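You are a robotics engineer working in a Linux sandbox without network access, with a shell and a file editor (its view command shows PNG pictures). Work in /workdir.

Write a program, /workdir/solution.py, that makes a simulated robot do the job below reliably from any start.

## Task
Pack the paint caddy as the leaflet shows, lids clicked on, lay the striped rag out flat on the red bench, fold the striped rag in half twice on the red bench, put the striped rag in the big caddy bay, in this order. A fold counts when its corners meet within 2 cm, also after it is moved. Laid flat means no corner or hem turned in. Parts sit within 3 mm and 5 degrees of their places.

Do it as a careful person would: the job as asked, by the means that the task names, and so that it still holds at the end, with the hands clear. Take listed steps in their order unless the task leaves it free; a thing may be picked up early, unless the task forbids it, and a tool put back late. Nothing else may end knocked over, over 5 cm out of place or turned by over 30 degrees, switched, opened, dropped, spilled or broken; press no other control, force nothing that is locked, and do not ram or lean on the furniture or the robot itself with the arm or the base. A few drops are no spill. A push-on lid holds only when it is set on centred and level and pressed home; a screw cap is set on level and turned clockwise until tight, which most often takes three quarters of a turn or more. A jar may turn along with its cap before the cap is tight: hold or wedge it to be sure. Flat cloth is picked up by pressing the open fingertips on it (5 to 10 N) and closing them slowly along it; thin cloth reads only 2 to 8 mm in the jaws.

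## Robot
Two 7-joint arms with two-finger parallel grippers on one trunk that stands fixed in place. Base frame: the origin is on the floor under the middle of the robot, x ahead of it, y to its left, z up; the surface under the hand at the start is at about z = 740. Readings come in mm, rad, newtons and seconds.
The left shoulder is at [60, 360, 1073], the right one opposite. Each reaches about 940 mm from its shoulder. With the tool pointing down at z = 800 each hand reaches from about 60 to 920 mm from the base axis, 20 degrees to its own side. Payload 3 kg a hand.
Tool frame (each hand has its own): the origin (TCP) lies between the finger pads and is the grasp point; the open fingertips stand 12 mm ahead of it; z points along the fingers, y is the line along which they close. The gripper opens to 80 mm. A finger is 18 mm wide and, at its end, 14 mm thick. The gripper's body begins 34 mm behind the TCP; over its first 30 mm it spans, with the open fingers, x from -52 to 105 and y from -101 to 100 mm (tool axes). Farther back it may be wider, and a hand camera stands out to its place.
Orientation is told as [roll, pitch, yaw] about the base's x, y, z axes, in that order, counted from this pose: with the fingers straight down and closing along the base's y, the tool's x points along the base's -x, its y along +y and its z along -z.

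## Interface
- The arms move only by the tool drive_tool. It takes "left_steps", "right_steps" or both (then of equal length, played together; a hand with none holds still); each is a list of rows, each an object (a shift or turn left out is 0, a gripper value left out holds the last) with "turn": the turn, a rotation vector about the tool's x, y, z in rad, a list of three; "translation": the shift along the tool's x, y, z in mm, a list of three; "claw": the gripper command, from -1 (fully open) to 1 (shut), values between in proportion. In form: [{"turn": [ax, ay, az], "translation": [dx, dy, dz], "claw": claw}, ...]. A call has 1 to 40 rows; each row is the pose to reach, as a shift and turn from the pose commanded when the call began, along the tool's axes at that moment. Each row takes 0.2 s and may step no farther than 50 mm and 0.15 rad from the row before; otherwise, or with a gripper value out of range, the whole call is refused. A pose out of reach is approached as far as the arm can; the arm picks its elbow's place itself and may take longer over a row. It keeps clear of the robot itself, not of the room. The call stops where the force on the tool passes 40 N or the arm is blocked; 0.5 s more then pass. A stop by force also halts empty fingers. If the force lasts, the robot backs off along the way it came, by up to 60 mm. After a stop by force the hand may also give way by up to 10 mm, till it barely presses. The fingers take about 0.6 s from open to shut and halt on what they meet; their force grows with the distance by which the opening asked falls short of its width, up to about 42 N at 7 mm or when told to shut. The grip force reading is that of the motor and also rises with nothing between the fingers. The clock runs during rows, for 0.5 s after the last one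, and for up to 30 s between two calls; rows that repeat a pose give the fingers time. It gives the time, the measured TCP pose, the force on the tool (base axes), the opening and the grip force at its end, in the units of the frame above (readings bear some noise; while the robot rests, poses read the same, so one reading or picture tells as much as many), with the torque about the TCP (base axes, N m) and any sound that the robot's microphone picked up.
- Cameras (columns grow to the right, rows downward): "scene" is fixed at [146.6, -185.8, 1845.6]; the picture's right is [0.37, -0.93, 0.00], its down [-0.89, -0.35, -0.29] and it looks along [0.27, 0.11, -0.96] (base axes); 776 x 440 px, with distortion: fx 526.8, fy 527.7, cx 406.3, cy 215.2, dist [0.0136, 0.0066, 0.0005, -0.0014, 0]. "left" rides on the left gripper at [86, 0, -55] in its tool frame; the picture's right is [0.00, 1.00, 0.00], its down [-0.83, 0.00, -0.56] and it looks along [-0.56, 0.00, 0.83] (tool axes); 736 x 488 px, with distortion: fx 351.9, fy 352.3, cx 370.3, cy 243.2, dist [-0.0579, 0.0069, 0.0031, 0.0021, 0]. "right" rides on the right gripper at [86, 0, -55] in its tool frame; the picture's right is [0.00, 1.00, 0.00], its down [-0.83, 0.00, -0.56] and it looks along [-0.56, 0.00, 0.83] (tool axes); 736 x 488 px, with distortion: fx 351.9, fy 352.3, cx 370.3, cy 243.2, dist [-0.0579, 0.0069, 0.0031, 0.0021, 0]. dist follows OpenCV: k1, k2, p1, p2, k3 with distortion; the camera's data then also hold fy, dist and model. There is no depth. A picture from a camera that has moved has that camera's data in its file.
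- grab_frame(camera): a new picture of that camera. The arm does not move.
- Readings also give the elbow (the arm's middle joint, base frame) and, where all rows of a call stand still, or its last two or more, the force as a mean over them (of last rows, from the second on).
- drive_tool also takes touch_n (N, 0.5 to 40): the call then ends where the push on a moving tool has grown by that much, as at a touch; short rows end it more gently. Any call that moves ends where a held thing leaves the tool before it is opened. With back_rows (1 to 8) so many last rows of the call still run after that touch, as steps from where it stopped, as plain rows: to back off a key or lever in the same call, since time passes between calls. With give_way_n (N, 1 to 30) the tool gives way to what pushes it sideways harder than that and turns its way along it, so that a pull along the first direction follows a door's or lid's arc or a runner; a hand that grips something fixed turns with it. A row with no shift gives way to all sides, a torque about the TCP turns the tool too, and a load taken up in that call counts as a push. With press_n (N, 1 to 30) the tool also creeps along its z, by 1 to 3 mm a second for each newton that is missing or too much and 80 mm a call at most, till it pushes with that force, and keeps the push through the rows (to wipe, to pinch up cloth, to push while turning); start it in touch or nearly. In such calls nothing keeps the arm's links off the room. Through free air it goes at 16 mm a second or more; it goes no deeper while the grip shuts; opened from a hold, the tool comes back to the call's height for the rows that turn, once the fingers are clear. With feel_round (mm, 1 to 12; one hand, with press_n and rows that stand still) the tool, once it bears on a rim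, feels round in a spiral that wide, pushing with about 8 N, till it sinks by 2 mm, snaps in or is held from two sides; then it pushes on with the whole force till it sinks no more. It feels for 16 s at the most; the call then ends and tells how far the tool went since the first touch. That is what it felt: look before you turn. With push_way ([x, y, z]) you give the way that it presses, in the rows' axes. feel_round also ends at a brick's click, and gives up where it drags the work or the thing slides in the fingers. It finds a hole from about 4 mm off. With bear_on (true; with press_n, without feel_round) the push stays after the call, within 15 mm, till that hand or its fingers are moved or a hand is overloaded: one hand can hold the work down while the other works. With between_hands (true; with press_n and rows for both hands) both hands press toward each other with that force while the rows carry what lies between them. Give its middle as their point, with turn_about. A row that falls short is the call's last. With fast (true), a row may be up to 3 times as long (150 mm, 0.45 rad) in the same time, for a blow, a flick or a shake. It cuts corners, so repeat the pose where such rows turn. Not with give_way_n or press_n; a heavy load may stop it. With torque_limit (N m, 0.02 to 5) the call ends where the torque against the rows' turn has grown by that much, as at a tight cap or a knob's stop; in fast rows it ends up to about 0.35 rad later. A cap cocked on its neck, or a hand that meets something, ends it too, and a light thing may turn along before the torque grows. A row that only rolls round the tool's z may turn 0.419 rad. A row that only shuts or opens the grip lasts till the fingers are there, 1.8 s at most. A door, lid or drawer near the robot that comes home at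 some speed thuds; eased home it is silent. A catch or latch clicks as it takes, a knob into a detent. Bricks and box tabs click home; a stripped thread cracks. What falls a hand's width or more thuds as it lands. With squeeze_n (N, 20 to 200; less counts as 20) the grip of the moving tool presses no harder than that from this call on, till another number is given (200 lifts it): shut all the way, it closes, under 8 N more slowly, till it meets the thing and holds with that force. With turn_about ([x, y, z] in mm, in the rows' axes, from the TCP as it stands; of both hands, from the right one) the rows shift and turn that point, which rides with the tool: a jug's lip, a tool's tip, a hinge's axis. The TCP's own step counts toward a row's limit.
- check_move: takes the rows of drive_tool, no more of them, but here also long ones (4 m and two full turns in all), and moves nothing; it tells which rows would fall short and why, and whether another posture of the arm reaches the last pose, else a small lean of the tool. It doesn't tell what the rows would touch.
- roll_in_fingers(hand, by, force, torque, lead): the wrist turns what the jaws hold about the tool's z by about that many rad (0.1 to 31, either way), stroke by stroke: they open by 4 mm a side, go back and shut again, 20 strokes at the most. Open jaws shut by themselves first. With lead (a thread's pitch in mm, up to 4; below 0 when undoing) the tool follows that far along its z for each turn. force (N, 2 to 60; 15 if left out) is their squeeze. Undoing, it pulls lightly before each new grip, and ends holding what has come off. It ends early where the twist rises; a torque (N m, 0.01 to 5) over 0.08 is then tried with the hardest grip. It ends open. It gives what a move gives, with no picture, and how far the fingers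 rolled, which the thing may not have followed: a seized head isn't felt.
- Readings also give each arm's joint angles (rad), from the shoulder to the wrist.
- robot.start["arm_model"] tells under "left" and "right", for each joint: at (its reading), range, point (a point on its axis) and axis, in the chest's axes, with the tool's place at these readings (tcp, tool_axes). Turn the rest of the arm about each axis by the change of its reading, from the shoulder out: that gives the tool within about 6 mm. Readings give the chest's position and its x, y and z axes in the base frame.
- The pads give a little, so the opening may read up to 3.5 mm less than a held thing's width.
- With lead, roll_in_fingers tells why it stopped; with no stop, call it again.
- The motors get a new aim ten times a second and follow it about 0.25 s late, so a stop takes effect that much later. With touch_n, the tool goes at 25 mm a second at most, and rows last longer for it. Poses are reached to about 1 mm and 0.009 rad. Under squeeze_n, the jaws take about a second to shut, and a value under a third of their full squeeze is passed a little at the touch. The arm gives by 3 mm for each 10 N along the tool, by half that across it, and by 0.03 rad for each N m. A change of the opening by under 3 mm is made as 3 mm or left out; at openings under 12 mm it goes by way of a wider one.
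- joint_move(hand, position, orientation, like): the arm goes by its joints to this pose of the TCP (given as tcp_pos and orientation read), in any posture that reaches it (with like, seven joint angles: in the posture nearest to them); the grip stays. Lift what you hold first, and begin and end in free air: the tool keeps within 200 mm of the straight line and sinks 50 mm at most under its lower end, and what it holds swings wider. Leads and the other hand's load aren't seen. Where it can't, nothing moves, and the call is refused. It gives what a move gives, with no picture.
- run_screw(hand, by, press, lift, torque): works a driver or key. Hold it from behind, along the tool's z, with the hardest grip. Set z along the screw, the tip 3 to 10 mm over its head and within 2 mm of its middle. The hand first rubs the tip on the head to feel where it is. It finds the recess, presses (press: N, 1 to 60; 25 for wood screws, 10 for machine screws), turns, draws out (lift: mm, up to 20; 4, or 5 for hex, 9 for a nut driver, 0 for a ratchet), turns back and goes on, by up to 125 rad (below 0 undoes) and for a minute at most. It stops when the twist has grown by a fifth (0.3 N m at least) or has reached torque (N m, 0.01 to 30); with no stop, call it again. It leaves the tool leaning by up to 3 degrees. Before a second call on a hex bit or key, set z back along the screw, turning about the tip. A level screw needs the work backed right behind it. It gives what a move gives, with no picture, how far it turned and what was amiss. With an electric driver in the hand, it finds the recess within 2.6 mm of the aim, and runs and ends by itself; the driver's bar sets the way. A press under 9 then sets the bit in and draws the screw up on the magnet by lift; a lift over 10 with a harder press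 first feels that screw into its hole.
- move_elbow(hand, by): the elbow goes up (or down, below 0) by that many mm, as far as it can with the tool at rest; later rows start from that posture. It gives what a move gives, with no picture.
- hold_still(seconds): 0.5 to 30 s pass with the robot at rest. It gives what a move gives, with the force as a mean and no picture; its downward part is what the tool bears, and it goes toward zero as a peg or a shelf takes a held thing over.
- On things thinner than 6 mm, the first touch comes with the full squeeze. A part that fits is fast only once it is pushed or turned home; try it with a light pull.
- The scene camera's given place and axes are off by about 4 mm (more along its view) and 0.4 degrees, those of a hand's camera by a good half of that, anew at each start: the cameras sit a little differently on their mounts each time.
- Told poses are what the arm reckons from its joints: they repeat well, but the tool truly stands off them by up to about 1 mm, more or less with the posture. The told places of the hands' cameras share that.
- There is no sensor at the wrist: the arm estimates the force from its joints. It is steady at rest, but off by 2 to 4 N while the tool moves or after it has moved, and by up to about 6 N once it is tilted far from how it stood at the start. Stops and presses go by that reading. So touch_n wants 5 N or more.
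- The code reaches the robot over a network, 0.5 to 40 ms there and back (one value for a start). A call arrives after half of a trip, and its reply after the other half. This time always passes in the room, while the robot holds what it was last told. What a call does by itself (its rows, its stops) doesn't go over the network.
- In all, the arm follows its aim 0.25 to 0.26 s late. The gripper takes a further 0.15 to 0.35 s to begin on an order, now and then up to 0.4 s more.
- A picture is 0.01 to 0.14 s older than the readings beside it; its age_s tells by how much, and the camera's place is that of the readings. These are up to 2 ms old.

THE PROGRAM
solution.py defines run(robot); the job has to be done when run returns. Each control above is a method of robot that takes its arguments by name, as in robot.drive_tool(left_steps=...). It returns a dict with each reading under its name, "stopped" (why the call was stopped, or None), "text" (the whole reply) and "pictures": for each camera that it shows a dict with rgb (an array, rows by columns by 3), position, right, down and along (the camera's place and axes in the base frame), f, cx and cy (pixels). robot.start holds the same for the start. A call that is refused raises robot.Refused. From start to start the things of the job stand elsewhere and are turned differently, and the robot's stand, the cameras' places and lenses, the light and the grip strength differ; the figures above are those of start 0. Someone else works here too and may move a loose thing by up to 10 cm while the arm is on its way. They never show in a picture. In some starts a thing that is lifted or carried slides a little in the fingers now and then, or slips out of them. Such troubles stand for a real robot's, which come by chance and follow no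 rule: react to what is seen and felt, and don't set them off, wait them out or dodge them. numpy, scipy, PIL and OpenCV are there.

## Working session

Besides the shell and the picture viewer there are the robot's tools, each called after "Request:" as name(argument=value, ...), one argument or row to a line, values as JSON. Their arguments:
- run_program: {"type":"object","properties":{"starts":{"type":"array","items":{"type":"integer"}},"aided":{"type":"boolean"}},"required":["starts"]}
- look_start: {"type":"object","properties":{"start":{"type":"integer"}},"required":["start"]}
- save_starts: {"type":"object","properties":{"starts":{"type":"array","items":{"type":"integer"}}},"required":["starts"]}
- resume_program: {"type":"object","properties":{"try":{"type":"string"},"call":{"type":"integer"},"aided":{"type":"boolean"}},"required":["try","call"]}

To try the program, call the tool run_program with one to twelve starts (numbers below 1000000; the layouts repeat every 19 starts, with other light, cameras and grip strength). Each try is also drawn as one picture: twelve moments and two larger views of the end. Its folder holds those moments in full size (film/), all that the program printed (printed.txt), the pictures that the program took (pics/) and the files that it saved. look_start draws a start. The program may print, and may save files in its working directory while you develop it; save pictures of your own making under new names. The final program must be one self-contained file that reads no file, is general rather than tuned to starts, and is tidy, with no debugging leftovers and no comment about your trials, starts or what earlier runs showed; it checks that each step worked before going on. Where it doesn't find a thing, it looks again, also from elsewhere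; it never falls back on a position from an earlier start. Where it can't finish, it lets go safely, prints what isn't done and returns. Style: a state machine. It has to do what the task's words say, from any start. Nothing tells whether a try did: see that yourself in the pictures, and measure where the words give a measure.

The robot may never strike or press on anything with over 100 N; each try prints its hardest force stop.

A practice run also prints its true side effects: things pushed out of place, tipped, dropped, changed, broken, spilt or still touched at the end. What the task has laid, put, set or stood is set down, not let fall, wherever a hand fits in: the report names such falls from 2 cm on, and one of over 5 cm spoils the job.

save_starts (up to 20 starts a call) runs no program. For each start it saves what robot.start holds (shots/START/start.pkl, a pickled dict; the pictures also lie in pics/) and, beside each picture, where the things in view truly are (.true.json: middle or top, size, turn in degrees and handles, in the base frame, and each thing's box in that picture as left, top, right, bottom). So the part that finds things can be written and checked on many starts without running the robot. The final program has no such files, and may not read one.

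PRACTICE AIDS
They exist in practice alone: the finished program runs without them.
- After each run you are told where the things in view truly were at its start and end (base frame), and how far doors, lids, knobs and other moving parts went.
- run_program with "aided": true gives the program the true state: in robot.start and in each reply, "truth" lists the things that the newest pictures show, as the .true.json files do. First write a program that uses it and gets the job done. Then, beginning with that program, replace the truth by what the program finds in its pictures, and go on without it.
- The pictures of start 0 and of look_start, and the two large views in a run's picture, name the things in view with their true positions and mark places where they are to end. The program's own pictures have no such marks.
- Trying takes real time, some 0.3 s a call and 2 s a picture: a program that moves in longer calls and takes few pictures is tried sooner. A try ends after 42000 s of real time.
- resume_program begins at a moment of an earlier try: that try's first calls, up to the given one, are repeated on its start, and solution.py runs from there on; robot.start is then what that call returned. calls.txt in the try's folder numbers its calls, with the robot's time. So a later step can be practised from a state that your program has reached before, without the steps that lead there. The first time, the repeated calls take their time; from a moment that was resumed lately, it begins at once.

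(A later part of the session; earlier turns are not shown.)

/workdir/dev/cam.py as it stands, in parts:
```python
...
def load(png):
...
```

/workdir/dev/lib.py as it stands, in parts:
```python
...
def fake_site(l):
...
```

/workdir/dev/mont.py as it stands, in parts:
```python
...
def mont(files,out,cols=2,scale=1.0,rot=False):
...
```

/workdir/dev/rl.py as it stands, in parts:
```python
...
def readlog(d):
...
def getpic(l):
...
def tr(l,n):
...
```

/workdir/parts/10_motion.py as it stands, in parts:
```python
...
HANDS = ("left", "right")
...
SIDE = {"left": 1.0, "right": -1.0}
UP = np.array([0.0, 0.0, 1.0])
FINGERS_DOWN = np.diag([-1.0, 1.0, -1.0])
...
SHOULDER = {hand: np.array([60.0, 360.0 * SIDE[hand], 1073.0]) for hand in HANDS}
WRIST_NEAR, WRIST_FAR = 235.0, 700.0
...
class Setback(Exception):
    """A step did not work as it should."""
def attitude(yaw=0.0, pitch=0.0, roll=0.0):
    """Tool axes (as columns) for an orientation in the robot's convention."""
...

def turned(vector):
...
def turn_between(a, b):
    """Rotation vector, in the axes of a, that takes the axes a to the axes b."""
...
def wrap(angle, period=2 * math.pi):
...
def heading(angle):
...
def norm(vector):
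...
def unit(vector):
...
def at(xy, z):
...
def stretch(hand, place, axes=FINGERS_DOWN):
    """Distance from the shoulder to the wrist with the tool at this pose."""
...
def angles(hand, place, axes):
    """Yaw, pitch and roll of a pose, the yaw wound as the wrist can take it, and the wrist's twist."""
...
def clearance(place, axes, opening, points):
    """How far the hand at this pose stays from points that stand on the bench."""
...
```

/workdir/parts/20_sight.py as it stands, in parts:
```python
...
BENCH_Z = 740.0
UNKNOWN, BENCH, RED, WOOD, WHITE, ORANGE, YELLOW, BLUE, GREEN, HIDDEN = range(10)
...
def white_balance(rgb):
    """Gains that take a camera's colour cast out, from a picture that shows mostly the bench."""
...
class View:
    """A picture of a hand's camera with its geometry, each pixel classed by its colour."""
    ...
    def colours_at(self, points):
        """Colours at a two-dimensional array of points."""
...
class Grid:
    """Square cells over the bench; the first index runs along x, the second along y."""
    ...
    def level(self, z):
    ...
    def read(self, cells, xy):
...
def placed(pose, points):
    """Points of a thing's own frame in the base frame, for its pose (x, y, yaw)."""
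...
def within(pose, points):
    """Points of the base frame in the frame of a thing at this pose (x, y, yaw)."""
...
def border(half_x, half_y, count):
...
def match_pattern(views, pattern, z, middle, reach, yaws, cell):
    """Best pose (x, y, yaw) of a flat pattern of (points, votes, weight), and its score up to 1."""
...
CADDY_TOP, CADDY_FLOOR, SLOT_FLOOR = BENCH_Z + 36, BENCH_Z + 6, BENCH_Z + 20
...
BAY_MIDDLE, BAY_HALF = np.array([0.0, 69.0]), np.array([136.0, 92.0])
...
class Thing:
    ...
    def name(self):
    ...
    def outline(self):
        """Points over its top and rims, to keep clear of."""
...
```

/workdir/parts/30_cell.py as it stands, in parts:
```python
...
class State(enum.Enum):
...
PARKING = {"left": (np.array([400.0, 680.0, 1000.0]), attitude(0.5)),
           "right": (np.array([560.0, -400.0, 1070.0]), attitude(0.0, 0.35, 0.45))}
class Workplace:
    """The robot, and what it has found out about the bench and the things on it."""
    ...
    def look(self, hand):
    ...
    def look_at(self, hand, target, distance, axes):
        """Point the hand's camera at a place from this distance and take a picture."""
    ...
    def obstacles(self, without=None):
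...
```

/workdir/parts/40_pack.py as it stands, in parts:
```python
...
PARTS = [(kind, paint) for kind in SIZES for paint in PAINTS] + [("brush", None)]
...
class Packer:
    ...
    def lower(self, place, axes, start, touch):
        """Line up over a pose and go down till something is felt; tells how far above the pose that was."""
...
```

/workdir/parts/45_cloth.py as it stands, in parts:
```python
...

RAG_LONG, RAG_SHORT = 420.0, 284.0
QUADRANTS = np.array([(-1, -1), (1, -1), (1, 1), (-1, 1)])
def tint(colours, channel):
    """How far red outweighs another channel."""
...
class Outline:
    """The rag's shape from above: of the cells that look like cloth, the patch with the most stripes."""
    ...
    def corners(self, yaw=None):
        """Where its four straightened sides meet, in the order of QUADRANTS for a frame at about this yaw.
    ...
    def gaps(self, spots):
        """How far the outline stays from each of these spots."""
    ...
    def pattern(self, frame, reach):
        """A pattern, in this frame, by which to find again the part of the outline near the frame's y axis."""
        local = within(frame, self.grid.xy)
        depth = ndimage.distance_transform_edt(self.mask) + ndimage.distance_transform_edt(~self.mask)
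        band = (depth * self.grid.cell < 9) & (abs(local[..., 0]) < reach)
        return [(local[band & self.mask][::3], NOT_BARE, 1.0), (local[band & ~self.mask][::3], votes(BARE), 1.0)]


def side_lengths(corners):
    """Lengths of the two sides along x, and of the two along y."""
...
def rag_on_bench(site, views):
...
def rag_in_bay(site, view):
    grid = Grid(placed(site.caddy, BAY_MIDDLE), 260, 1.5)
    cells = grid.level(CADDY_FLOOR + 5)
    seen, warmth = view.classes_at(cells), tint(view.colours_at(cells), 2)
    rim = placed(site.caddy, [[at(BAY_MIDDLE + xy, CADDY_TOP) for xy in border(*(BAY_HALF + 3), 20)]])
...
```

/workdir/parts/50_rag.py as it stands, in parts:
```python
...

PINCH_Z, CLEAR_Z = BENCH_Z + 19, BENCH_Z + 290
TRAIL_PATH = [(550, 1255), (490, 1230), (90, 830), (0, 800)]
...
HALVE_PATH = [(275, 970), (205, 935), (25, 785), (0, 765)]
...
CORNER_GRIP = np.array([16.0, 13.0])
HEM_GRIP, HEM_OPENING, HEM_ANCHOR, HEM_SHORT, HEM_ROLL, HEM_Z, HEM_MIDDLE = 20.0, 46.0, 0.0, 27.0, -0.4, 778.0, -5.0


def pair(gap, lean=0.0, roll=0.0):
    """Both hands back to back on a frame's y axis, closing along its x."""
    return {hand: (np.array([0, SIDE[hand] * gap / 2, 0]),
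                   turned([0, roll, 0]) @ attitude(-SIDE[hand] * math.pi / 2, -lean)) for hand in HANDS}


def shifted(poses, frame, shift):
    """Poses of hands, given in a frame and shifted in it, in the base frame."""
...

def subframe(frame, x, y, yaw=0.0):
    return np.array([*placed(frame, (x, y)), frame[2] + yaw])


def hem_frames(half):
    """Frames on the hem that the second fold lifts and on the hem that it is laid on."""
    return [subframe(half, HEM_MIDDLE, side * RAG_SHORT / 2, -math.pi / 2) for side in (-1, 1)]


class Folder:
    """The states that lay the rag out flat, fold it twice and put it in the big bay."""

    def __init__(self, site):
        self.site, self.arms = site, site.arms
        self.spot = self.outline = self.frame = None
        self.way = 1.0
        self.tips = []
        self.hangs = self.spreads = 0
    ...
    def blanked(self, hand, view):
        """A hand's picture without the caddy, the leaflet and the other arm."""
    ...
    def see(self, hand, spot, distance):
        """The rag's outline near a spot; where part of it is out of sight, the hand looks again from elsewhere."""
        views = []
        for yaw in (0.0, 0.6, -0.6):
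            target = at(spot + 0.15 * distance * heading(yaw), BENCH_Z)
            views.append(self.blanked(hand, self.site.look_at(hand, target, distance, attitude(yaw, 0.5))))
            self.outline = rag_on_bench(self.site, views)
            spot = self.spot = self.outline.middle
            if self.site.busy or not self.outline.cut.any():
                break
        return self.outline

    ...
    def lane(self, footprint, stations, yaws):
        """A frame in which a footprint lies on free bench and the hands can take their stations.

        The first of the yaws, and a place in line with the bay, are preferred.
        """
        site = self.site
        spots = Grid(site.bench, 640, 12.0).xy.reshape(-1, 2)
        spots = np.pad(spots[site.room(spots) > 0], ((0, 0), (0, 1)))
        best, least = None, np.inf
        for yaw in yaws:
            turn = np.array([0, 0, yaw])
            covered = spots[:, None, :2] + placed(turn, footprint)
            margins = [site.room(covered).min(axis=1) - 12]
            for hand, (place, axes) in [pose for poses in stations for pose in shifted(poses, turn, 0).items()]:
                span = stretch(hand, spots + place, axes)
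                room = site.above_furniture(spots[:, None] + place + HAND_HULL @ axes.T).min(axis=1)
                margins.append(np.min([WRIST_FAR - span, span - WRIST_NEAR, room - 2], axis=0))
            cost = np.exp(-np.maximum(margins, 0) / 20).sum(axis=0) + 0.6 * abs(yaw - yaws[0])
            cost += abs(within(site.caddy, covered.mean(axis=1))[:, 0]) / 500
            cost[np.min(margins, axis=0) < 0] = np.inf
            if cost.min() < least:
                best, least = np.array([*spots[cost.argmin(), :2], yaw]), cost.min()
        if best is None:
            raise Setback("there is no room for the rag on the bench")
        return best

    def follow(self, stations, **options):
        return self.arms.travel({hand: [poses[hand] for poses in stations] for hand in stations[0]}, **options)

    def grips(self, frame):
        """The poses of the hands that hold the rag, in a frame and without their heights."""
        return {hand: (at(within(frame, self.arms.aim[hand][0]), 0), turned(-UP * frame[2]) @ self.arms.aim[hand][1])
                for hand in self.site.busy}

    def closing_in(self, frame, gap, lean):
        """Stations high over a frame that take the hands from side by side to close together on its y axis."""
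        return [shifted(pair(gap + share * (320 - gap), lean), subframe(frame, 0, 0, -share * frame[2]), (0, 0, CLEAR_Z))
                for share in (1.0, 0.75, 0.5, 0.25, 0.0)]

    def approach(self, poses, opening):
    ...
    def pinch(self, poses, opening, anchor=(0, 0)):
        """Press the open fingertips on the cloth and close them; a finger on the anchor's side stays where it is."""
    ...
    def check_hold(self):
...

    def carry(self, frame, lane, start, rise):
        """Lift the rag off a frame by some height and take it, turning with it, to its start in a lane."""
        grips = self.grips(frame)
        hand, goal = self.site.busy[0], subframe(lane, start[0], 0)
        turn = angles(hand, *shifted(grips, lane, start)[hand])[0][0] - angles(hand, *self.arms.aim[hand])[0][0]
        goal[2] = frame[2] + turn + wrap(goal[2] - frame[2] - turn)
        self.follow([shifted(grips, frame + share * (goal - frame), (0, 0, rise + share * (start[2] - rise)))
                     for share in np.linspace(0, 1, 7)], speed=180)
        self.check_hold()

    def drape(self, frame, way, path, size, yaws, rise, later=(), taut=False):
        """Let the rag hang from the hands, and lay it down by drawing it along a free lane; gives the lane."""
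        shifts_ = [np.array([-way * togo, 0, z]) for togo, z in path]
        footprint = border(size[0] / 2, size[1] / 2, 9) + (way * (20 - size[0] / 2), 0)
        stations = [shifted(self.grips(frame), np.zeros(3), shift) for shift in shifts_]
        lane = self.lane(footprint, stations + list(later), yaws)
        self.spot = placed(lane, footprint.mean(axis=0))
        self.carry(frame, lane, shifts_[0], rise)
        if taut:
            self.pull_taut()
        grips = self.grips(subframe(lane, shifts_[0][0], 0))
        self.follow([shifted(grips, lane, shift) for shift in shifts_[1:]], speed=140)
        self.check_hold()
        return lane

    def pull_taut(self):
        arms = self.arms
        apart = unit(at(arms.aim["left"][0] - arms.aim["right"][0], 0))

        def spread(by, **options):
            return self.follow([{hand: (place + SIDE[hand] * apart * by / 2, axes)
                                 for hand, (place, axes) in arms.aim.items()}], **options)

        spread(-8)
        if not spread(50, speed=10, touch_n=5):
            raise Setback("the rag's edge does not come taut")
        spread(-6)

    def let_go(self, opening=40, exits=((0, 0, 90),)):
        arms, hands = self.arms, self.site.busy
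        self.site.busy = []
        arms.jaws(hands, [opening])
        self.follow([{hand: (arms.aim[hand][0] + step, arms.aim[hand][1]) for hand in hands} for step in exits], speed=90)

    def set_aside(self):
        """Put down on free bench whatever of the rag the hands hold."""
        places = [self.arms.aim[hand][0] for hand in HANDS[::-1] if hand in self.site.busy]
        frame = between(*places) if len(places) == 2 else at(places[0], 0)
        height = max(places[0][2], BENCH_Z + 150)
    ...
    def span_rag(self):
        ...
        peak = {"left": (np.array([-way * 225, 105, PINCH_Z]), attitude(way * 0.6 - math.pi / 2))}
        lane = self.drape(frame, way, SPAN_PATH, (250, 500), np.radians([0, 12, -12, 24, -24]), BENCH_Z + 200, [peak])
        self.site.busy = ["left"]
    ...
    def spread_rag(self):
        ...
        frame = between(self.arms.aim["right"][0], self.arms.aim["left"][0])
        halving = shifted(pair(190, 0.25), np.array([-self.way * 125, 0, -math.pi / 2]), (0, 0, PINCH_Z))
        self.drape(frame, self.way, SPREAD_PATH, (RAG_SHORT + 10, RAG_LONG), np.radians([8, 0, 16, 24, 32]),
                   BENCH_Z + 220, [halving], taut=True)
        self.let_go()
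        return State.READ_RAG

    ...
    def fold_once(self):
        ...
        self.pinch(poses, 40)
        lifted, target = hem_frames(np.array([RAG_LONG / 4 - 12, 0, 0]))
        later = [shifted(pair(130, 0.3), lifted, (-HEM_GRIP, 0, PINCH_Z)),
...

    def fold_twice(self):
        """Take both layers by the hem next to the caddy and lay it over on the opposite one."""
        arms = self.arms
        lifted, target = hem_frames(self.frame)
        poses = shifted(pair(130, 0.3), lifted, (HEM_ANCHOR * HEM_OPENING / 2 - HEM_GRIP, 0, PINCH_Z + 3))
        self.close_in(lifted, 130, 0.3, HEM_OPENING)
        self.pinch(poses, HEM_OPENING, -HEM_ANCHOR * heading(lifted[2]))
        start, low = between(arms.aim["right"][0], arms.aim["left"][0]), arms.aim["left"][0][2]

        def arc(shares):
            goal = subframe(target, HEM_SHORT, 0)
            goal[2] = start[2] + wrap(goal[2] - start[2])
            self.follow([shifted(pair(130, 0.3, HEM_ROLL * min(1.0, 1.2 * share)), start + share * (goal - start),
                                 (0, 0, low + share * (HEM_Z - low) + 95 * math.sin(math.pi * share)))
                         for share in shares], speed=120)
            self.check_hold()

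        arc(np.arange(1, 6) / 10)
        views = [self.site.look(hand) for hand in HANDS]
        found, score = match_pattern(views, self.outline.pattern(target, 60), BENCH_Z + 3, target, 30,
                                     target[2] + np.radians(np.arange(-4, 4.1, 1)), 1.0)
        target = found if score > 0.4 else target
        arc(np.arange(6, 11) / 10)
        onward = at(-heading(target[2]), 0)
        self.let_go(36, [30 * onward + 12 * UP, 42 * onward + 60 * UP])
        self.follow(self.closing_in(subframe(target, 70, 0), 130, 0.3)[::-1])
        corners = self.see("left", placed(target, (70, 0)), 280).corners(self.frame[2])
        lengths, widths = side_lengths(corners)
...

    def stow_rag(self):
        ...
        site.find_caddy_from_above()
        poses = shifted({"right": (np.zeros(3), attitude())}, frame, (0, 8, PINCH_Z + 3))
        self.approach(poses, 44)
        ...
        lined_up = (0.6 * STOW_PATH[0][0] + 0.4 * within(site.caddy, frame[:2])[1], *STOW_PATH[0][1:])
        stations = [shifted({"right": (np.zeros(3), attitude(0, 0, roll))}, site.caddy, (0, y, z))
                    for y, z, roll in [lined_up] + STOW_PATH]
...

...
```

View /workdir/view/a.png

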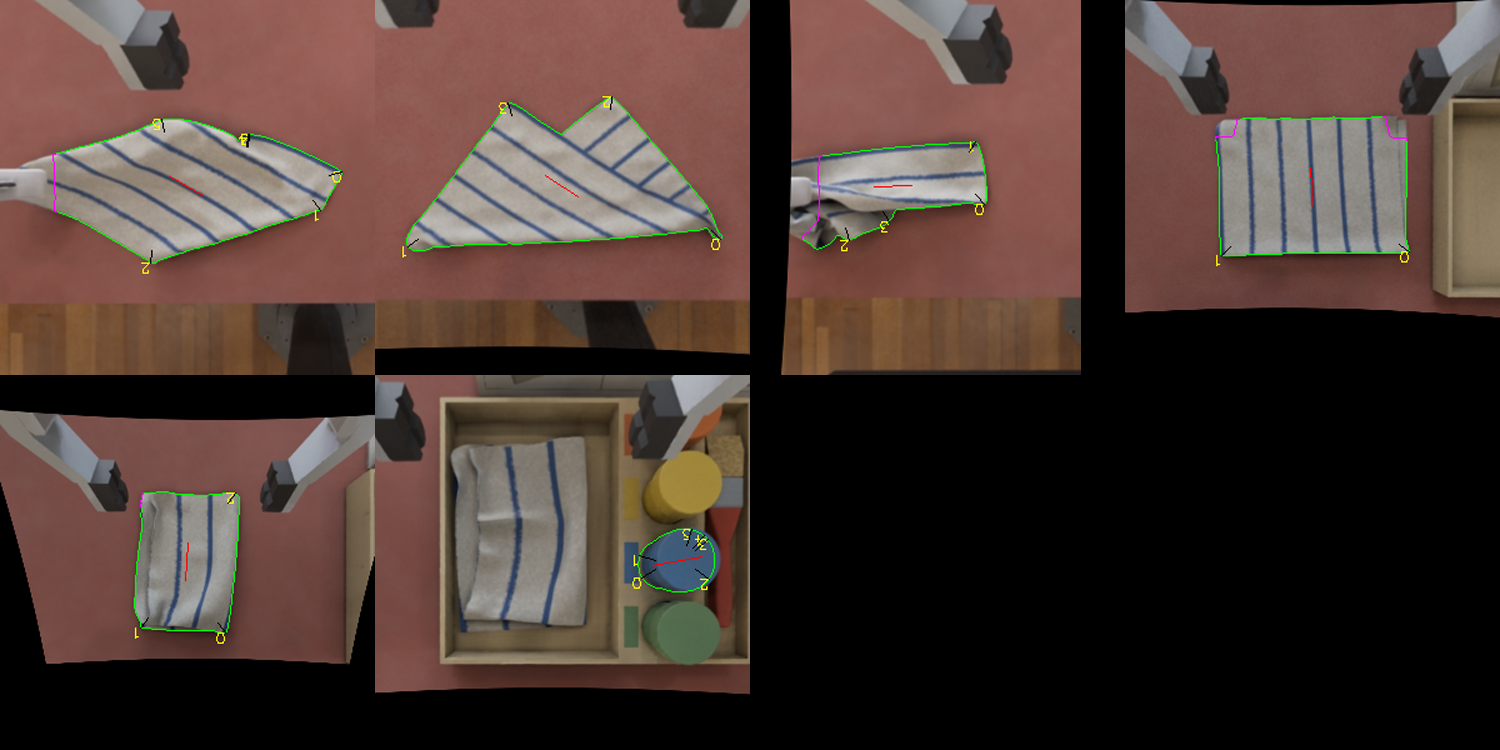

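```bash
cd /workdir && python3 - <<'EOF'
p='/workdir/parts/45_cloth.py'; s=open(p).read()
s=s.replace("""    return Outline(grid, warmth < 0.72 * np.median(tint(view.colours_at(rim), 2)), seen == BLUE, seen != HIDDEN)""",
"""    shown = (seen != HIDDEN) & (within(site.caddy, grid.xy)[..., 1] > BAY_MIDDLE[1] - BAY_HALF[1] - 10)
    return Outline(grid, warmth < 0.72 * np.median(tint(view.colours_at(rim), 2)), seen == BLUE, shown)""")
open(p,'w').write(s)
EOF
cat > dev/t_rag2.py <<'EOF'
from lib import *
M={'right': np.array([-2.45, 1.81, 1.15, -3.16e-03, -5.5e-03, -1.19e-03]), 'left': np.array([1.43, .44, 1.94, -3.18e-03, 1.4e-03, -5.04e-03])}
ims=[]
for r in ('008','009','010','011','014','016','022'):
    L=[l for l in readlog(f'/workdir/runs/{r}_start9') if 'png' in l and l['kw']['camera']!='scene']
    for l in L:
        h=l['kw']['camera']
        if l[h+'_tcp_pos'][2]<900 or l[h+'_gripper_width']<70 or abs(l[h+'_orientation'][1]-.35)>.02 or abs(l[h+'_orientation'][0])>.1: continue
        site=fake_site(l); site.bench = np.array([670., -75, 0]); site.caddy = np.array([515., -349, 0]); site.leaflet = np.array([682., -428, 0])
        f=Folder(site); pic=getpic(l)
        v=View(pic,l[h+'_gripper_width'],M[h],white_balance(pic['rgb'])); t=tr(l,'striped rag')
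        o=rag_in_bay(site,v) if t['centre'][1]<-200 else rag_on_bench(site,[f.blanked(h,v)])
        c=o.corners()
        print(r,round(o.area/420/300,2),round(o.cut.mean(),2),side_lengths(c).round().tolist(),o.gaps(c).round(),c.round().astype(int).tolist(),np.array(t['own_corners']).astype(int).tolist(),t['lies_open'])
        im=(np.clip(v.colours_at(o.grid.level(743)),0,1)*255).astype(np.uint8)[...,::-1].copy()
        ix=lambda p:tuple(int(k) for k in np.round((p-o.grid.origin)/o.grid.cell)[::-1])
        for p,k in zip(o.points,o.cut): im[ix(p)[::-1]]=(255,0,255) if k else (0,255,0)
        j,i=ix(o.middle); i=max(i,125);j=max(j,125); ims.append(im[i-125:i+125,j-125:j+125][::-1,::-1])
mont(ims,'/workdir/view/a.png',6,1.0)
EOF
cd dev && python3 t_rag2.py
```

```text
010 0.96 0.14 [[294.0, 289.0], [427.0, 433.0]] [ 4. 33. 29.  8.] [[468, -94], [761, -108], [761, 319], [472, 338]] [[757, -99, 741], [472, -90, 754], [477, 335, 741], [760, 319, 742]] 0.97
010 0.53 0.0 [[160.0, 149.0], [442.0, 434.0]] [7. 3. 0. 9.] [[458, -100], [617, -108], [614, 333], [465, 334]] [[462, -92, 752], [485, -97, 745], [478, 331, 741], [473, 325, 761]] 0.52
010 0.29 0.03 [[159.0, 160.0], [234.0, 231.0]] [6. 8. 2. 5.] [[456, -115], [616, -118], [619, 116], [459, 116]] [[459, -92, 741], [485, -91, 741], [477, -95, 764], [456, -111, 742]] 0.27
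011 0.96 0.14 [[296.0, 288.0], [427.0, 433.0]] [ 4. 38. 30.  7.] [[468, -94], [764, -108], [760, 319], [473, 338]] [[757, -99, 741], [472, -90, 754], [477, 335, 741], [760, 319, 742]] 0.97
011 0.51 0.06 [[149.0, 148.0], [443.0, 429.0]] [3. 4. 4. 3.] [[472, -87], [619, -105], [644, 337], [495, 341]] [[471, -78, 755], [482, -88, 745], [497, 340, 741], [496, 331, 760]] 0.49
011 0.26 0.09 [[158.0, 149.0], [220.0, 219.0]] [ 4.  7. 17.  3.] [[470, -77], [628, -88], [631, 132], [482, 142]] [[471, -70, 753], [484, -78, 745], [487, -67, 767], [480, -76, 746]] 0.26
011 0.26 0.0 [[145.0, 168.0], [204.0, 226.0]] [ 8.  3. 14. 10.] [[382, -207], [392, -351], [596, -360], [607, -192]] [[400, -208, 750], [552, -347, 747], [383, -219, 764], [380, -215, 747]] 0.26
014 0.26 0.1 [[155.0, 149.0], [227.0, 219.0]] [ 7. 11. 10.  7.] [[468, -98], [623, -108], [608, 118], [459, 120]] [[611, 89, 742], [585, 102, 744], [604, 119, 749], [608, 115, 750]] 0.26
014 0.25 0.0 [[150.0, 154.0], [220.0, 199.0]] [3. 7. 4. 7.] [[399, -211], [381, -360], [601, -360], [597, -206]] [[572, -346, 747], [568, -340, 750], [594, -357, 750], [597, -356, 754]] 0.25
016 0.52 0.0 [[150.0, 152.0], [431.0, 445.0]] [11.  3.  3. 10.] [[529, -103], [679, -105], [687, 326], [535, 342]] [[540, -101, 744], [539, -92, 756], [542, 334, 746], [544, 329, 744]] 0.5
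016 0.27 0.03 [[155.0, 151.0], [216.0, 228.0]] [11.  0.  3.  3.] [[529, -90], [684, -89], [687, 128], [536, 138]] [[539, -85, 744], [535, -78, 750], [539, -84, 757], [530, -72, 751]] 0.27
016 0.18 0.0 [[143.0, 158.0], [150.0, 159.0]] [ 3. 11.  6. 10.] [[464, -356], [607, -346], [591, -196], [433, -200]] [[539, -330, 747], [563, -315, 749], [563, -331, 747], [609, -336, 747]] 0.18
022 0.27 0.04 [[160.0, 156.0], [218.0, 223.0]] [ 6.  2. 13.  4.] [[644, -13], [647, 147], [429, 162], [422, 7]] [[638, 146, 741], [643, 144, 746], [637, 130, 757], [641, 139, 741]] 0.26
022 0.26 0.0 [[149.0, 157.0], [217.0, 216.0]] [2. 1. 3. 4.] [[404, -196], [413, -344], [629, -343], [619, -186]] [[614, -189, 751], [613, -189, 753], [611, -210, 762], [614, -189, 749]] 0.26
```

View /workdir/view/a.png

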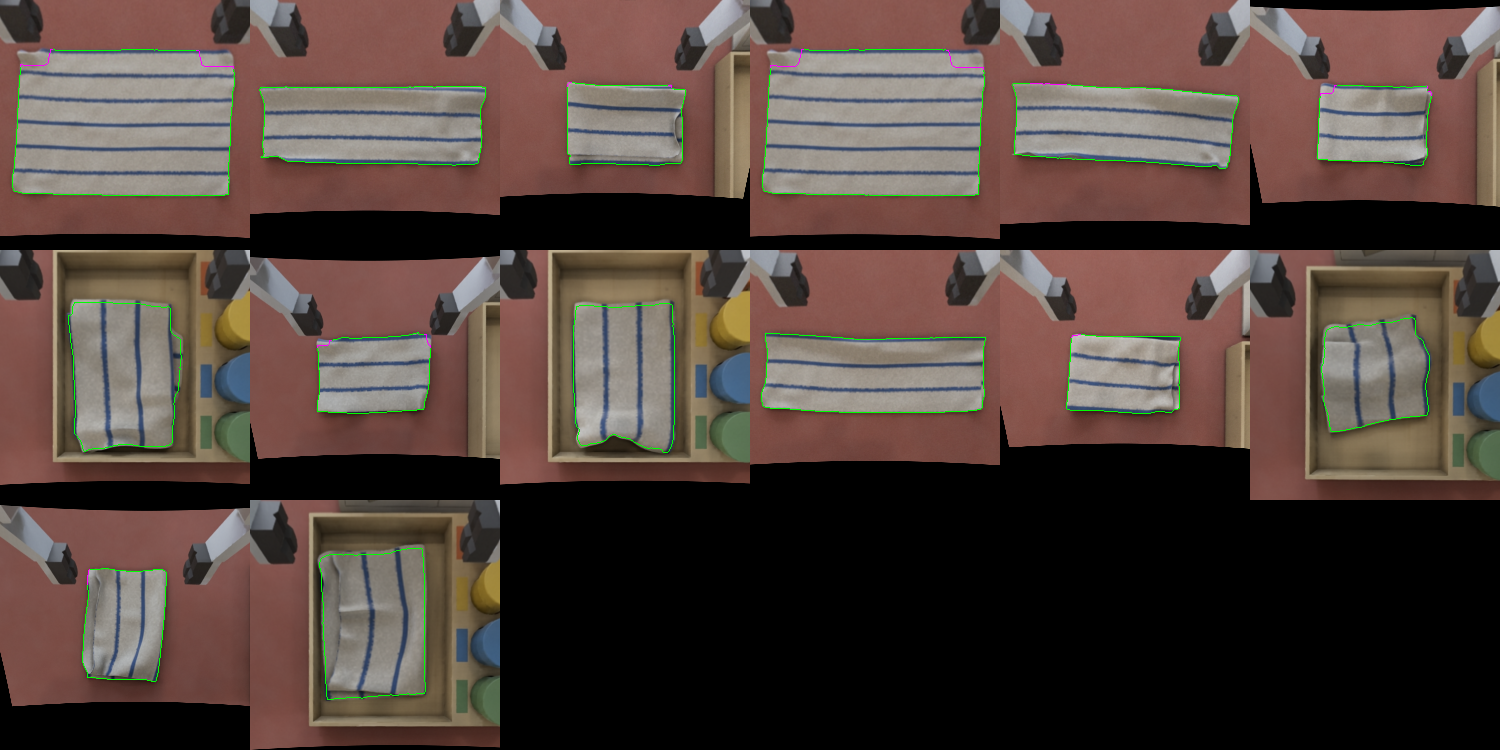

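```bash
cd /workdir && sed -i 's/RAG_LONG, RAG_SHORT = 420.0, 284.0/RAG_LONG, RAG_SHORT = 429.0, 292.0/' parts/45_cloth.py && python3 - <<'EOF'
import json,glob
f=glob.glob('/workdir/shots/9/pics/*scene*.true.json')[0]
j=json.load(open(f)); j=j if isinstance(j,list) else j.get('things',j)
for t in j:
    if any(k in t['name'] for k in ('bench','caddy','leaflet')): print({k:v for k,v in t.items() if k!='box'})
EOF
cat > dev/t_dry.py <<'EOF'
from lib import *
import traceback
def layout(s):
    T={}
    for f in glob.glob(f'/workdir/shots/{s}/pics/*.true.json'):
        j=json.load(open(f)); j=j if isinstance(j,list) else j.get('things',j)
        T.update({t['name']:t for t in j})
    return T
class Bot:
    class Refused(Exception): pass
    def __init__(s):
        s.p={h:PARKING[h] for h in HANDS}; s.w={h:80 for h in HANDS}; s.start=s.read(); s.t=0; s.worst={}; s.state=''
    def read(s,stopped=None):
        r={'stopped':stopped,'text':''}
        for h,(p,a) in s.p.items():
            r[h+'_tcp_pos']=p; r[h+'_orientation']=Rotation.from_matrix(a@FINGERS_DOWN).as_euler('xyz'); r[h+'_gripper_width']=max(s.w[h],3); r[h+'_joint angles']=[0]*7
        return r
    def drive_tool(s,**kw):
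        for h in HANDS:
            p,a=s.p[h]
            for st in kw.get(h+'_steps',[]):
                q,b=p+a@st['translation'],a@turned(st['turn'])
                assert norm(q-s.p[h][0])<=50 and norm(turn_between(b,s.p[h][1]))<=.15
                s.p[h]=q,b
                if 'claw' in st: s.w[h]=(1-st['claw'])*40
                for k,v in (('far',stretch(h,q,b)-700),('near',235-stretch(h,q,b)),('twist',100*(abs(angles(h,q,b)[1])-2.7)),('hit',-clearance(q,b,s.w[h],s.obs))):
                    if v>0: s.worst[s.state,h,k]=max(s.worst.get((s.state,h,k),0),round(v))
        s.t+=.5+.2*len(kw.get('left_steps') or kw['right_steps'])
        return s.read('the force on the tool' if kw.get('touch_n')==5 else None)
def poly(site,pts,stripe=0.0):
    g=Grid(site.bench,640,2.0); m=cv2.fillPoly(np.zeros(g.xy.shape[:2],np.uint8),[((np.array(pts)-g.origin)/2)[:,::-1].round().astype(np.int32)],1)>0
    return Outline(g,m,(g.xy@heading(stripe+math.pi/2))%48<8,m|~m)
def dry(s,verbose=False):
    T=layout(s); b=Bot(); site=Workplace(b); f=Folder(site)
    xy=lambda t:np.array(t.get('centre',t.get('top')))[:2]
    cad=xy(next(t for n,t in T.items() if n=='paint caddy')); site.caddy=at(cad,0); site.bench=at(cad+(155,275),0)
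    lf=next(t for n,t in T.items() if 'leaflet' in n); site.leaflet=at(xy(lf)-(97,0),0)
    site.packed=set(PARTS); site.mounts={h:np.zeros(6) for h in HANDS}; b.obs=site.obstacles()
    rag=T['striped rag']; c=np.array(rag['own_corners'])[:,:2]; f.spot=np.array(rag['centre'][:2])
    site.look=lambda h:None; site.find_caddy_from_above=lambda:site.look_at("right", at(placed(site.caddy, BAY_MIDDLE + (50, 0)), CADDY_FLOOR), 330, attitude(site.caddy[2], 0.5))
    cur=[poly(site,[c[2],c[2]-(280,0),c[2]-(300,60),c[2]-(280,120),c[2]-(40,140),c[2]-(0,90)])]; lanes=[]
    def see(hand,spot,distance):
        site.look_at(hand,at(spot+(0.15*distance,0),740),distance,attitude(0,.5))
        if b.state=='FOLD_TWICE': cur[0]=poly(site,placed(f.frame,[(-107,-3),(107,-3),(107,146),(-107,146)]))
        f.outline=cur[0]; return cur[0]
    f.see=see; dr=f.drape; chir=(-1)**(s//19+s)*CH
    def drape(frame,way,path,*a,**k):
        l=dr(frame,way,path,*a,**k); lanes.append(((l-site.bench)*(1,1,57.3)).round().astype(int).tolist())
        if path is TRAIL_PATH: cur[0]=poly(site,placed(l,[(0,0),(-240,90),(-480,0),(-240,-90)]),l[2]+chir*.6)
        if path is SPAN_PATH: cur[0]=poly(site,placed(l,[(0,255),(-way*230,105),(-way*170,0),(-way*230,-105),(0,-255)]))
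        if path is SPREAD_PATH: cur[0]=poly(site,placed(l,[(way*18,214),(-way*274,214),(-way*274,-214),(way*18,-214)]))
        if path is HALVE_PATH: cur[0]=poly(site,placed(l,[(-12,146),(203,146),(203,-146),(-12,-146)]))
        return l
    f.drape=drape
    st=State.READ_RAG; n=0
    try:
        while st is not State.CHECK_BAY and n<12:
            b.state=st.name; n+=1; st=getattr(f,st.name.lower())()
    except Setback as e: print('  SETBACK',b.state,e)
    print(s,site.bench[:2],(site.leaflet-site.bench)[:2],n,round(b.t),lanes,b.worst)
import lib; lib.match_pattern=lambda v,p,z,m,*a:(m,1)
for CH in (1,-1):
    for s in map(int,sys.argv[1:] or range(19)): dry(s)
EOF
cd dev && time python3 t_dry.py 2>&1 | cut -c1-330
```

```text
{'name': 'red bench', 'top': [670.0, -75.0, 740.0], 'size': [1230.0, 680.0], 'yaw': -90.0}
{'name': 'big caddy bay', 'top': [515.0, -281.0, 746.0], 'size': [184.0, 272.0], 'yaw': -90.0}
{'name': 'leaflet', 'centre': [778.0, -428.0, 873.0], 'size': [420.0, 193.0, 265.0], 'yaw': -91.0, 'tilt': 0, 'foot_top_z': [740.0, 1005.0]}
{'name': 'paint caddy', 'centre': [515.0, -350.0, 758.0], 'size': [334.0, 284.0, 36.0], 'yaw': -90.0, 'tilt': 0, 'foot_top_z': [740.0, 776.0]}
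0 [570. -75.] [ 107. -250.] 8 149 [[-132, 540, 90], [36, 228, -24], [-192, 252, 0], [-168, 192, 8]] {('SPREAD_RAG', 'left', 'near'): 3}
1 [620. -25.] [  77. -308.] 8 147 [[-156, 528, 90], [-252, 300, 0], [60, 264, 0], [-216, 144, 8]] {}
2 [620.  25.] [  79. -265.] 8 147 [[-156, 528, 90], [0, 264, -12], [-252, 180, 0], [-228, 132, 14]] {('SPREAD_RAG', 'left', 'near'): 9, ('READ_RAG', 'left', 'near'): 4, ('FOLD_ONCE', 'left', 'near'): 18}
3 [670. -75.] [  78. -278.] 8 148 [[-180, 540, 90], [-276, 312, 0], [24, 288, 0], [-252, 168, 8]] {}
4 [720. -75.] [  33. -256.] 8 148 [[-168, 540, 90], [-24, 288, -12], [-300, 192, 0], [-276, 168, 8]] {}
5 [720. -25.] [ 104. -203.] 8 148 [[-168, 540, 90], [-252, 288, -12], [-24, 264, 0], [-288, 144, 8]] {}
  SETBACK FOLD_ONCE there is no room for the rag on the bench
6 [670.  75.] [  36. -334.] 6 84 [[-156, 528, 90], [-36, 264, 0], [-300, 144, 0]] {('SPREAD_RAG', 'left', 'near'): 4}
Traceback (most recent call last):
  File "/workdir/dev/t_dry.py", line 63, in <module>
    for s in map(int,sys.argv[1:] or range(19)): dry(s)
                                                 ~~~^^^
  File "/workdir/dev/t_dry.py", line 37, in dry
    lf=next(t for n,t in T.items() if 'leaflet' in n); site.leaflet=at(xy(lf)-(97,0),0)
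StopIteration
real	0m26.834s
user	0m26.646s
sys	0m0.348s
```

```bash
cd /workdir && cp parts/50_rag.py dev/50_rag_tandem.py.txt && python3 - <<'EOF'
p='/workdir/parts/50_rag.py'; s=open(p).read()
a=s.index("    def fold_twice(self):"); b=s.index("        corners = self.see(\"left\", placed(target, (70, 0)), 280)")
s=s[:a]+'''    def fold_twice(self):
        """Take both layers by the middle of the hem next to the caddy and lay it over on the opposite one."""
        arms = self.arms
        lifted, target = (subframe(self.frame, HEM_MIDDLE, side * RAG_SHORT / 2) for side in (-1, 1))
        poses = shifted(alone("left"), lifted, (0, HEM_GRIP, PINCH_Z + 3))
        self.approach(poses, HEM_OPENING)
        self.pinch(poses, HEM_OPENING, HEM_ANCHOR * heading(lifted[2] + math.pi / 2))
        start, low = at(arms.aim["left"][0], lifted[2]), arms.aim["left"][0][2]

        def arc(shares):
            goal = subframe(target, 0, -HEM_SHORT)
            self.follow([shifted(alone("left", HEM_ROLL * min(1.0, 1.2 * share)), start + share * (goal - start),
                                 (0, 0, low + share * (HEM_Z - low) + 95 * math.sin(math.pi * share)))
                         for share in shares], speed=120)
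            self.check_hold()

        arc(np.arange(1, 6) / 10)
        found, score = match_pattern([self.site.look("left")], self.outline.pattern(target, 60), BENCH_Z + 3, target,
                                     30, target[2] + np.radians(np.arange(-4, 4.1, 1)), 1.0)
        print("DRIFT", (found - target).round(2), score)
        target = found if score > 0.4 else target
        arc(np.arange(6, 11) / 10)
        onward = at(heading(target[2] + math.pi / 2), 0)
        self.let_go(36, [30 * onward + 12 * UP, 42 * onward + 60 * UP])
'''+s[b:]
s=s.replace("placed(target, (70, 0)), 280)","placed(target, (0, -70)), 300)")
a=s.index("def hem_frames(half):"); b=s.index("class Folder:")
s=s[:a]+s[b:]
s=s.replace('''def pair(gap, lean=0.0, roll=0.0):
    """Both hands back to back on a frame's y axis, closing along its x."""
    return {hand: (np.array([0, SIDE[hand] * gap / 2, 0]),
                   turned([0, roll, 0]) @ attitude(-SIDE[hand] * math.pi / 2, -lean)) for hand in HANDS}
''','''def pair(gap, lean=0.0):
    """Both hands back to back on a frame's y axis, closing along its x."""
    return {hand: (np.array([0, SIDE[hand] * gap / 2, 0]), attitude(-SIDE[hand] * math.pi / 2, -lean)) for hand in HANDS}


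def alone(hand, roll=0.0):
    """One hand at a frame's origin, closing along its y."""
    return {hand: (np.zeros(3), attitude(0.0, 0.0, roll))}
''')
s=s.replace('{"right": (np.zeros(3), attitude())}','alone("right")').replace('{"right": (np.zeros(3), attitude(0, 0, roll))}','alone("right", roll)')
a=s.index("        lifted, target = hem_frames(np.array"); b=s.index("        self.let_go()\n        corners = self.see(\"left\", self.spot, 340)")
s=s[:a]+'''        later = [shifted(alone(hand), np.zeros(3), (RAG_LONG / 4 - 12, y, PINCH_Z - 5))
                 for hand, y in (("left", -RAG_SHORT / 2 - 30), ("right", 20))]
        lane = self.drape(frame, -1, HALVE_PATH, (RAG_LONG / 2 + 10, RAG_SHORT), np.radians([0, -7, 7, -14, 14, -21]),
                          HALVE_PATH[0][1], later)
'''+s[b:]
s=s.replace('''        halving = shifted(pair(190, 0.25), np.array([-self.way * 125, 0, -math.pi / 2]), (0, 0, PINCH_Z))
''','''        middle = np.array([-self.way * 125, 0, -math.pi / 2])
        halving = self.closing_in(middle, 190, 0.25) + [shifted(pair(190, 0.25), middle, (0, 0, PINCH_Z))]
''').replace("BENCH_Z + 220, [halving], taut=True","BENCH_Z + 220, halving, taut=True")
s=s.replace("span - WRIST_NEAR, room - 2","span - WRIST_NEAR - 15, room - 2")
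s=s.replace("HEM_MIDDLE = 20.0, 46.0, 0.0, 27.0, -0.4, 778.0, -5.0","HEM_MIDDLE = 22.0, 46.0, 0.0, 29.0, -0.4, 778.0, 10.0")
s=s.replace("spot + 0.15 * distance * heading(yaw)","spot + 0.2 * distance * heading(yaw)")
open(p,'w').write(s)
p='/workdir/parts/45_cloth.py'; s=open(p).read()
s=s.replace("near the frame's y axis","near the frame's x axis").replace("(abs(local[..., 0]) < reach)","(abs(local[..., 1]) < reach)")
open(p,'w').write(s)
p='/workdir/dev/t_dry.py'; s=open(p).read()
s=s.replace("lf=next(t for n,t in T.items() if 'leaflet' in n); site.leaflet=at(xy(lf)-(97,0),0)","lf=T.get('leaflet'); site.leaflet=at(xy(lf)-(97,0),0) if lf else site.bench+(30,-200,0)").replace("0.15*distance","0.2*distance")
s=s.replace("import lib; ","import lib; lib.print=lambda *a:None; ")
open(p,'w').write(s)
EOF
cd dev && time python3 t_dry.py 2>&1 | cut -c1-250
```

```text
0 [570. -75.] [ 107. -250.] 8 138 [[-108, 540, 90], [36, 228, -24], [-180, 228, 0], [-156, 276, -7]] {}
1 [620. -25.] [  77. -308.] 8 137 [[-156, 528, 90], [-240, 336, -12], [72, 264, 0], [-216, 240, -7]] {}
2 [620.  25.] [  79. -265.] 8 136 [[-156, 528, 90], [0, 264, -12], [-240, 180, 0], [-228, 228, -14]] {}
3 [670. -75.] [  78. -278.] 8 137 [[-180, 540, 90], [-264, 312, 0], [24, 288, 0], [-240, 252, -7]] {}
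4 [720. -75.] [  33. -256.] 8 137 [[-156, 540, 90], [-24, 288, -12], [-300, 192, 0], [-276, 228, 0]] {}
5 [720. -25.] [ 104. -203.] 8 137 [[-168, 540, 90], [-252, 288, -12], [-24, 264, 0], [-288, 204, 0]] {}
6 [670.  75.] [  36. -334.] 8 134 [[-156, 528, 90], [0, 240, -12], [-288, 132, 0], [-252, 168, -7]] {}
7 [720.  25.] [  30. -200.] 8 136 [[-156, 528, 90], [-264, 288, -12], [-48, 288, 0], [-300, 180, 0]] {}
  SETBACK SPREAD_RAG there is no room for the rag on the bench
8 [770.  75.] [  30. -200.] 4 54 [[-180, 516, 90], [-12, 156, -24]] {}
9 [670. -75.] [  11. -353.] 8 137 [[-180, 540, 90], [-252, 252, 0], [36, 252, 0], [-240, 240, -7]] {}
10 [620. -25.] [  38. -319.] 8 136 [[-156, 528, 90], [24, 264, -12], [-228, 168, 0], [-216, 240, -7]] {}
11 [620. -75.] [  89. -230.] 8 138 [[-156, 540, 90], [-252, 348, -12], [60, 336, 0], [-204, 288, -7]] {}
12 [ 670. -125.] [  85. -188.] 8 138 [[-204, 564, 90], [12, 252, -24], [-264, 252, 0], [-252, 288, 0]] {}
  SETBACK SPREAD_RAG there is no room for the rag on the bench
13 [720.  75.] [  30. -200.] 4 53 [[-168, 528, 90], [-312, 204, 0]] {}
14 [670. -75.] [  74. -310.] 8 137 [[-180, 540, 90], [24, 300, 0], [-264, 168, 0], [-240, 252, -7]] {}
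  SETBACK SPAN_RAG there is no room for the rag on the bench
15 [770.  75.] [  30. -200.] 3 32 [[-180, 516, 90]] {}
16 [ 720. -125.] [  30. -200.] 8 139 [[-192, 552, 90], [-12, 276, -24], [-300, 252, 0], [-276, 264, 0]] {}
17 [720. -25.] [  50. -226.] 8 137 [[-156, 528, 90], [-252, 300, -12], [-36, 300, 0], [-276, 228, -7]] {}
18 [620. -25.] [  91. -231.] 8 137 [[-156, 528, 90], [24, 240, -24], [-240, 216, 0], [-216, 252, -14]] {}
0 [570. -75.] [ 107. -250.] 8 138 [[-108, 540, 90], [-192, 336, -12], [120, 312, 0], [-156, 276, -7]] {}
1 [620. -25.] [  77. -308.] 8 136 [[-156, 528, 90], [36, 264, -12], [-228, 168, 0], [-216, 240, -7]] {}
2 [620.  25.] [  79. -265.] 8 136 [[-156, 528, 90], [-240, 336, -12], [36, 276, 0], [-228, 228, -14]] {}
3 [670. -75.] [  78. -278.] 8 137 [[-180, 540, 90], [0, 264, -12], [-264, 168, 0], [-240, 252, -7]] {}
4 [720. -75.] [  33. -256.] 8 137 [[-156, 540, 90], [-252, 324, -12], [-12, 300, 0], [-276, 228, 0]] {}
5 [720. -25.] [ 104. -203.] 8 136 [[-168, 540, 90], [-24, 276, -12], [-300, 144, 0], [-288, 204, 0]] {}
6 [670.  75.] [  36. -334.] 8 135 [[-156, 528, 90], [-252, 276, -12], [-12, 216, 0], [-252, 168, -7]] {}
7 [720.  25.] [  30. -200.] 8 136 [[-156, 528, 90], [-48, 312, -12], [-312, 132, 0], [-300, 180, 0]] {}
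  SETBACK SPAN_RAG there is no room for the rag on the bench
8 [770.  75.] [  30. -200.] 3 32 [[-180, 516, 90]] {}
9 [670. -75.] [  11. -353.] 8 136 [[-180, 540, 90], [36, 276, 0], [-264, 168, 0], [-240, 240, -7]] {}
10 [620. -25.] [  38. -319.] 8 137 [[-156, 528, 90], [-240, 288, 0], [72, 252, 0], [-216, 240, -7]] {}
11 [620. -75.] [  89. -230.] 8 138 [[-156, 540, 90], [24, 240, -24], [-228, 228, 0], [-204, 288, -7]] {}
12 [ 670. -125.] [  85. -188.] 8 139 [[-204, 564, 90], [-276, 324, 0], [24, 360, 0], [-252, 288, 0]] {}
  SETBACK SPREAD_RAG there is no room for the rag on the bench
13 [720.  75.] [  30. -200.] 4 53 [[-168, 528, 90], [-84, 300, 0]] {}
14 [670. -75.] [  74. -310.] 8 137 [[-180, 540, 90], [-264, 300, 0], [36, 264, 0], [-240, 252, -7]] {}
  SETBACK SPREAD_RAG there is no room for the rag on the bench
15 [770.  75.] [  30. -200.] 4 54 [[-180, 516, 90], [-12, 156, -24]] {}
16 [ 720. -125.] [  30. -200.] 8 139 [[-192, 552, 90], [-276, 300, 0], [-12, 348, 0], [-276, 264, 0]] {}
17 [720. -25.] [  50. -226.] 8 137 [[-156, 528, 90], [-24, 288, -12], [-312, 156, 0], [-276, 228, -7]] {}
18 [620. -25.] [  91. -231.] 8 137 [[-156, 528, 90], [-264, 336, 0], [48, 312, 0], [-216, 252, -14]] {}
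real	2m8.659s
user	2m7.361s
sys	0m1.501s
```

```bash
cd /workdir && python3 - <<'EOF'
p='/workdir/parts/50_rag.py'; s=open(p).read()
s=s.replace('''def subframe(''','''def eased(hand, place, axes):
    """High over the bench, a hand leans away from its shoulder if it needs to for its reach."""
    hinge = unit(np.cross(place - SHOULDER[hand], UP))
    for _ in range(18 if place[2] > HIGH_Z else 0):
        if stretch(hand, place, axes) > WRIST_FAR - 10:
            axes = turned(0.025 * hinge) @ axes
    return place, axes


def subframe(''')
s=s.replace("PINCH_Z, CLEAR_Z = BENCH_Z + 19, BENCH_Z + 290","PINCH_Z, HIGH_Z, CLEAR_Z = BENCH_Z + 19, BENCH_Z + 140, BENCH_Z + 290")
s=s.replace("""                margins.append(np.min([WRIST_FAR - span, span""","""                margins.append(np.min([WRIST_FAR + 65 * (place[2] > HIGH_Z) - span, span""")
s=s.replace("{hand: [poses[hand] for poses in stations] for hand in stations[0]}, **options)","{hand: [eased(hand, *poses[hand]) for poses in stations]\n                                 for hand in stations[0]}, **options)")
a=s.index("    def grips(self, frame):"); b=s.index("    def closing_in(")
s=s[:a]+s[b:]
a=s.index("    def carry(self"); b=s.index("    def let_go(")
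s=s[:a]+'''    def drape(self, frame, way, path, size, yaws, rise, later=(), taut=False):
        """Lift the rag off a frame, turn with it to a free lane, and lay it down along that; gives the lane."""
        arms, hands = self.arms, self.site.busy
        grips = {hand: (at(within(frame, arms.aim[hand][0]), 0), turned(-UP * frame[2]) @ arms.aim[hand][1])
                 for hand in hands}
        start, *onward = [np.array([-way * togo, 0, z]) for togo, z in path]
        footprint = border(size[0] / 2, size[1] / 2, 9) + (way * (20 - size[0] / 2), 0)
        lane = self.lane(footprint, [shifted(grips, np.zeros(3), shift) for shift in [start, *onward]] + list(later), yaws)
        self.spot = placed(lane, footprint.mean(axis=0))
        before, after = (angles(hands[0], *poses[hands[0]])[0][0] for poses in (arms.aim, shifted(grips, lane, start)))
        change = subframe(lane, start[0], 0) - frame
        change[2] = after - before + wrap(change[2] - after + before)
        self.follow([shifted(grips, frame + share * change, (0, 0, rise + share * (start[2] - rise)))
                     for share in np.linspace(0, 1, 7)], speed=180)
        self.check_hold()
        if taut:
            gain = self.pull_taut()
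            grips = {hand: (place + (0, SIDE[hand] * gain / 2, 0), axes) for hand, (place, axes) in grips.items()}
        self.follow([shifted(grips, lane, shift) for shift in onward], speed=140)
        self.check_hold()
        return lane

    def pull_taut(self):
        """Draw the hands apart till the edge between them is straight; tells by how much."""
        arms = self.arms
        before = arms.aim["left"][0] - arms.aim["right"][0]

        def spread(by, **options):
            return self.follow([{hand: (place + SIDE[hand] * unit(before) * by / 2, axes)
                                 for hand, (place, axes) in arms.aim.items()}], **options)

        spread(-8)
        if not spread(50, speed=10, touch_n=5):
            raise Setback("the rag's edge does not come taut")
        spread(-6)
        return max(norm(arms.aim["left"][0] - arms.aim["right"][0]) - norm(before), 0.0)

'''+s[b:]
s=s.replace("np.radians([8, 0, 16, 24, 32])","np.radians([6, 0, -6, 14, 22, 30])")
s=s.replace("np.radians([0, 12, -12, 24, -24])","np.radians([0, 12, -12, 24, -24, -36])")
open(p,'w').write(s)
EOF
cd dev && python3 - <<'EOF'
from rl import *
for d in ('004_start34','004_start35'):
    L=readlog('/workdir/runs/'+d); print(d,tr(L[0],'leaflet'),tr(L[0],'red bench'))
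EOF
time python3 t_dry.py 8 13 15 7 0 12 2>&1 | cut -c1-250
```

```text
004_start34 {'name': 'leaflet', 'centre': [935.0, -250.0, 873.0], 'size': [420.0, 193.0, 265.0], 'yaw': -86.0, 'tilt': 0, 'foot_top_z': [740.0, 1005.0]} {'name': 'red bench', 'top': [770.0, 75.0, 740.0], 'size': [1230.0, 680.0], 'yaw': -90.0}
004_start35 {'name': 'leaflet', 'centre': [885.0, -395.0, 873.0], 'size': [420.0, 193.0, 265.0], 'yaw': -99.0, 'tilt': 0, 'foot_top_z': [740.0, 1005.0]} {'name': 'red bench', 'top': [720.0, -125.0, 740.0], 'size': [1230.0, 680.0], 'yaw': -90.0}
  SETBACK FOLD_ONCE there is no room for the rag on the bench
8 [770.  75.] [  30. -200.] 6 85 [[-168, 504, 90], [-12, 156, -24], [-312, 132, 0]] {}
  SETBACK SPREAD_RAG there is no room for the rag on the bench
13 [720.  75.] [  30. -200.] 4 53 [[-156, 516, 90], [-300, 288, 0]] {}
  SETBACK SPREAD_RAG there is no room for the rag on the bench
15 [770.  75.] [  30. -200.] 4 54 [[-168, 504, 90], [-252, 288, -12]] {}
7 [720.  25.] [  30. -200.] 8 136 [[-156, 528, 90], [-288, 300, 0], [-48, 288, 0], [-300, 180, 0]] {}
0 [570. -75.] [ 107. -250.] 8 139 [[-108, 528, 90], [36, 228, -24], [-180, 348, -6], [-144, 252, 0]] {}
12 [ 670. -125.] [  85. -188.] 8 139 [[-156, 540, 90], [12, 252, -24], [-240, 336, -6], [-240, 300, 0]] {}
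  SETBACK SPREAD_RAG there is no room for the rag on the bench
8 [770.  75.] [  30. -200.] 4 54 [[-168, 504, 90], [-252, 288, -12]] {}
13 [720.  75.] [  30. -200.] 8 136 [[-156, 516, 90], [-84, 300, 0], [-312, 192, 0], [-312, 180, 0]] {}
  SETBACK FOLD_ONCE there is no room for the rag on the bench
15 [770.  75.] [  30. -200.] 6 85 [[-168, 504, 90], [-12, 156, -24], [-312, 132, 0]] {}
7 [720.  25.] [  30. -200.] 8 136 [[-156, 528, 90], [-48, 312, -12], [-300, 240, 0], [-300, 180, 0]] {}
0 [570. -75.] [ 107. -250.] 8 139 [[-108, 528, 90], [-144, 336, 0], [108, 324, -6], [-144, 252, 0]] {}
12 [ 670. -125.] [  85. -188.] 8 139 [[-156, 540, 90], [-276, 324, 0], [12, 324, -6], [-240, 300, 0]] {}
real	0m46.929s
user	0m46.156s
sys	0m0.843s
```

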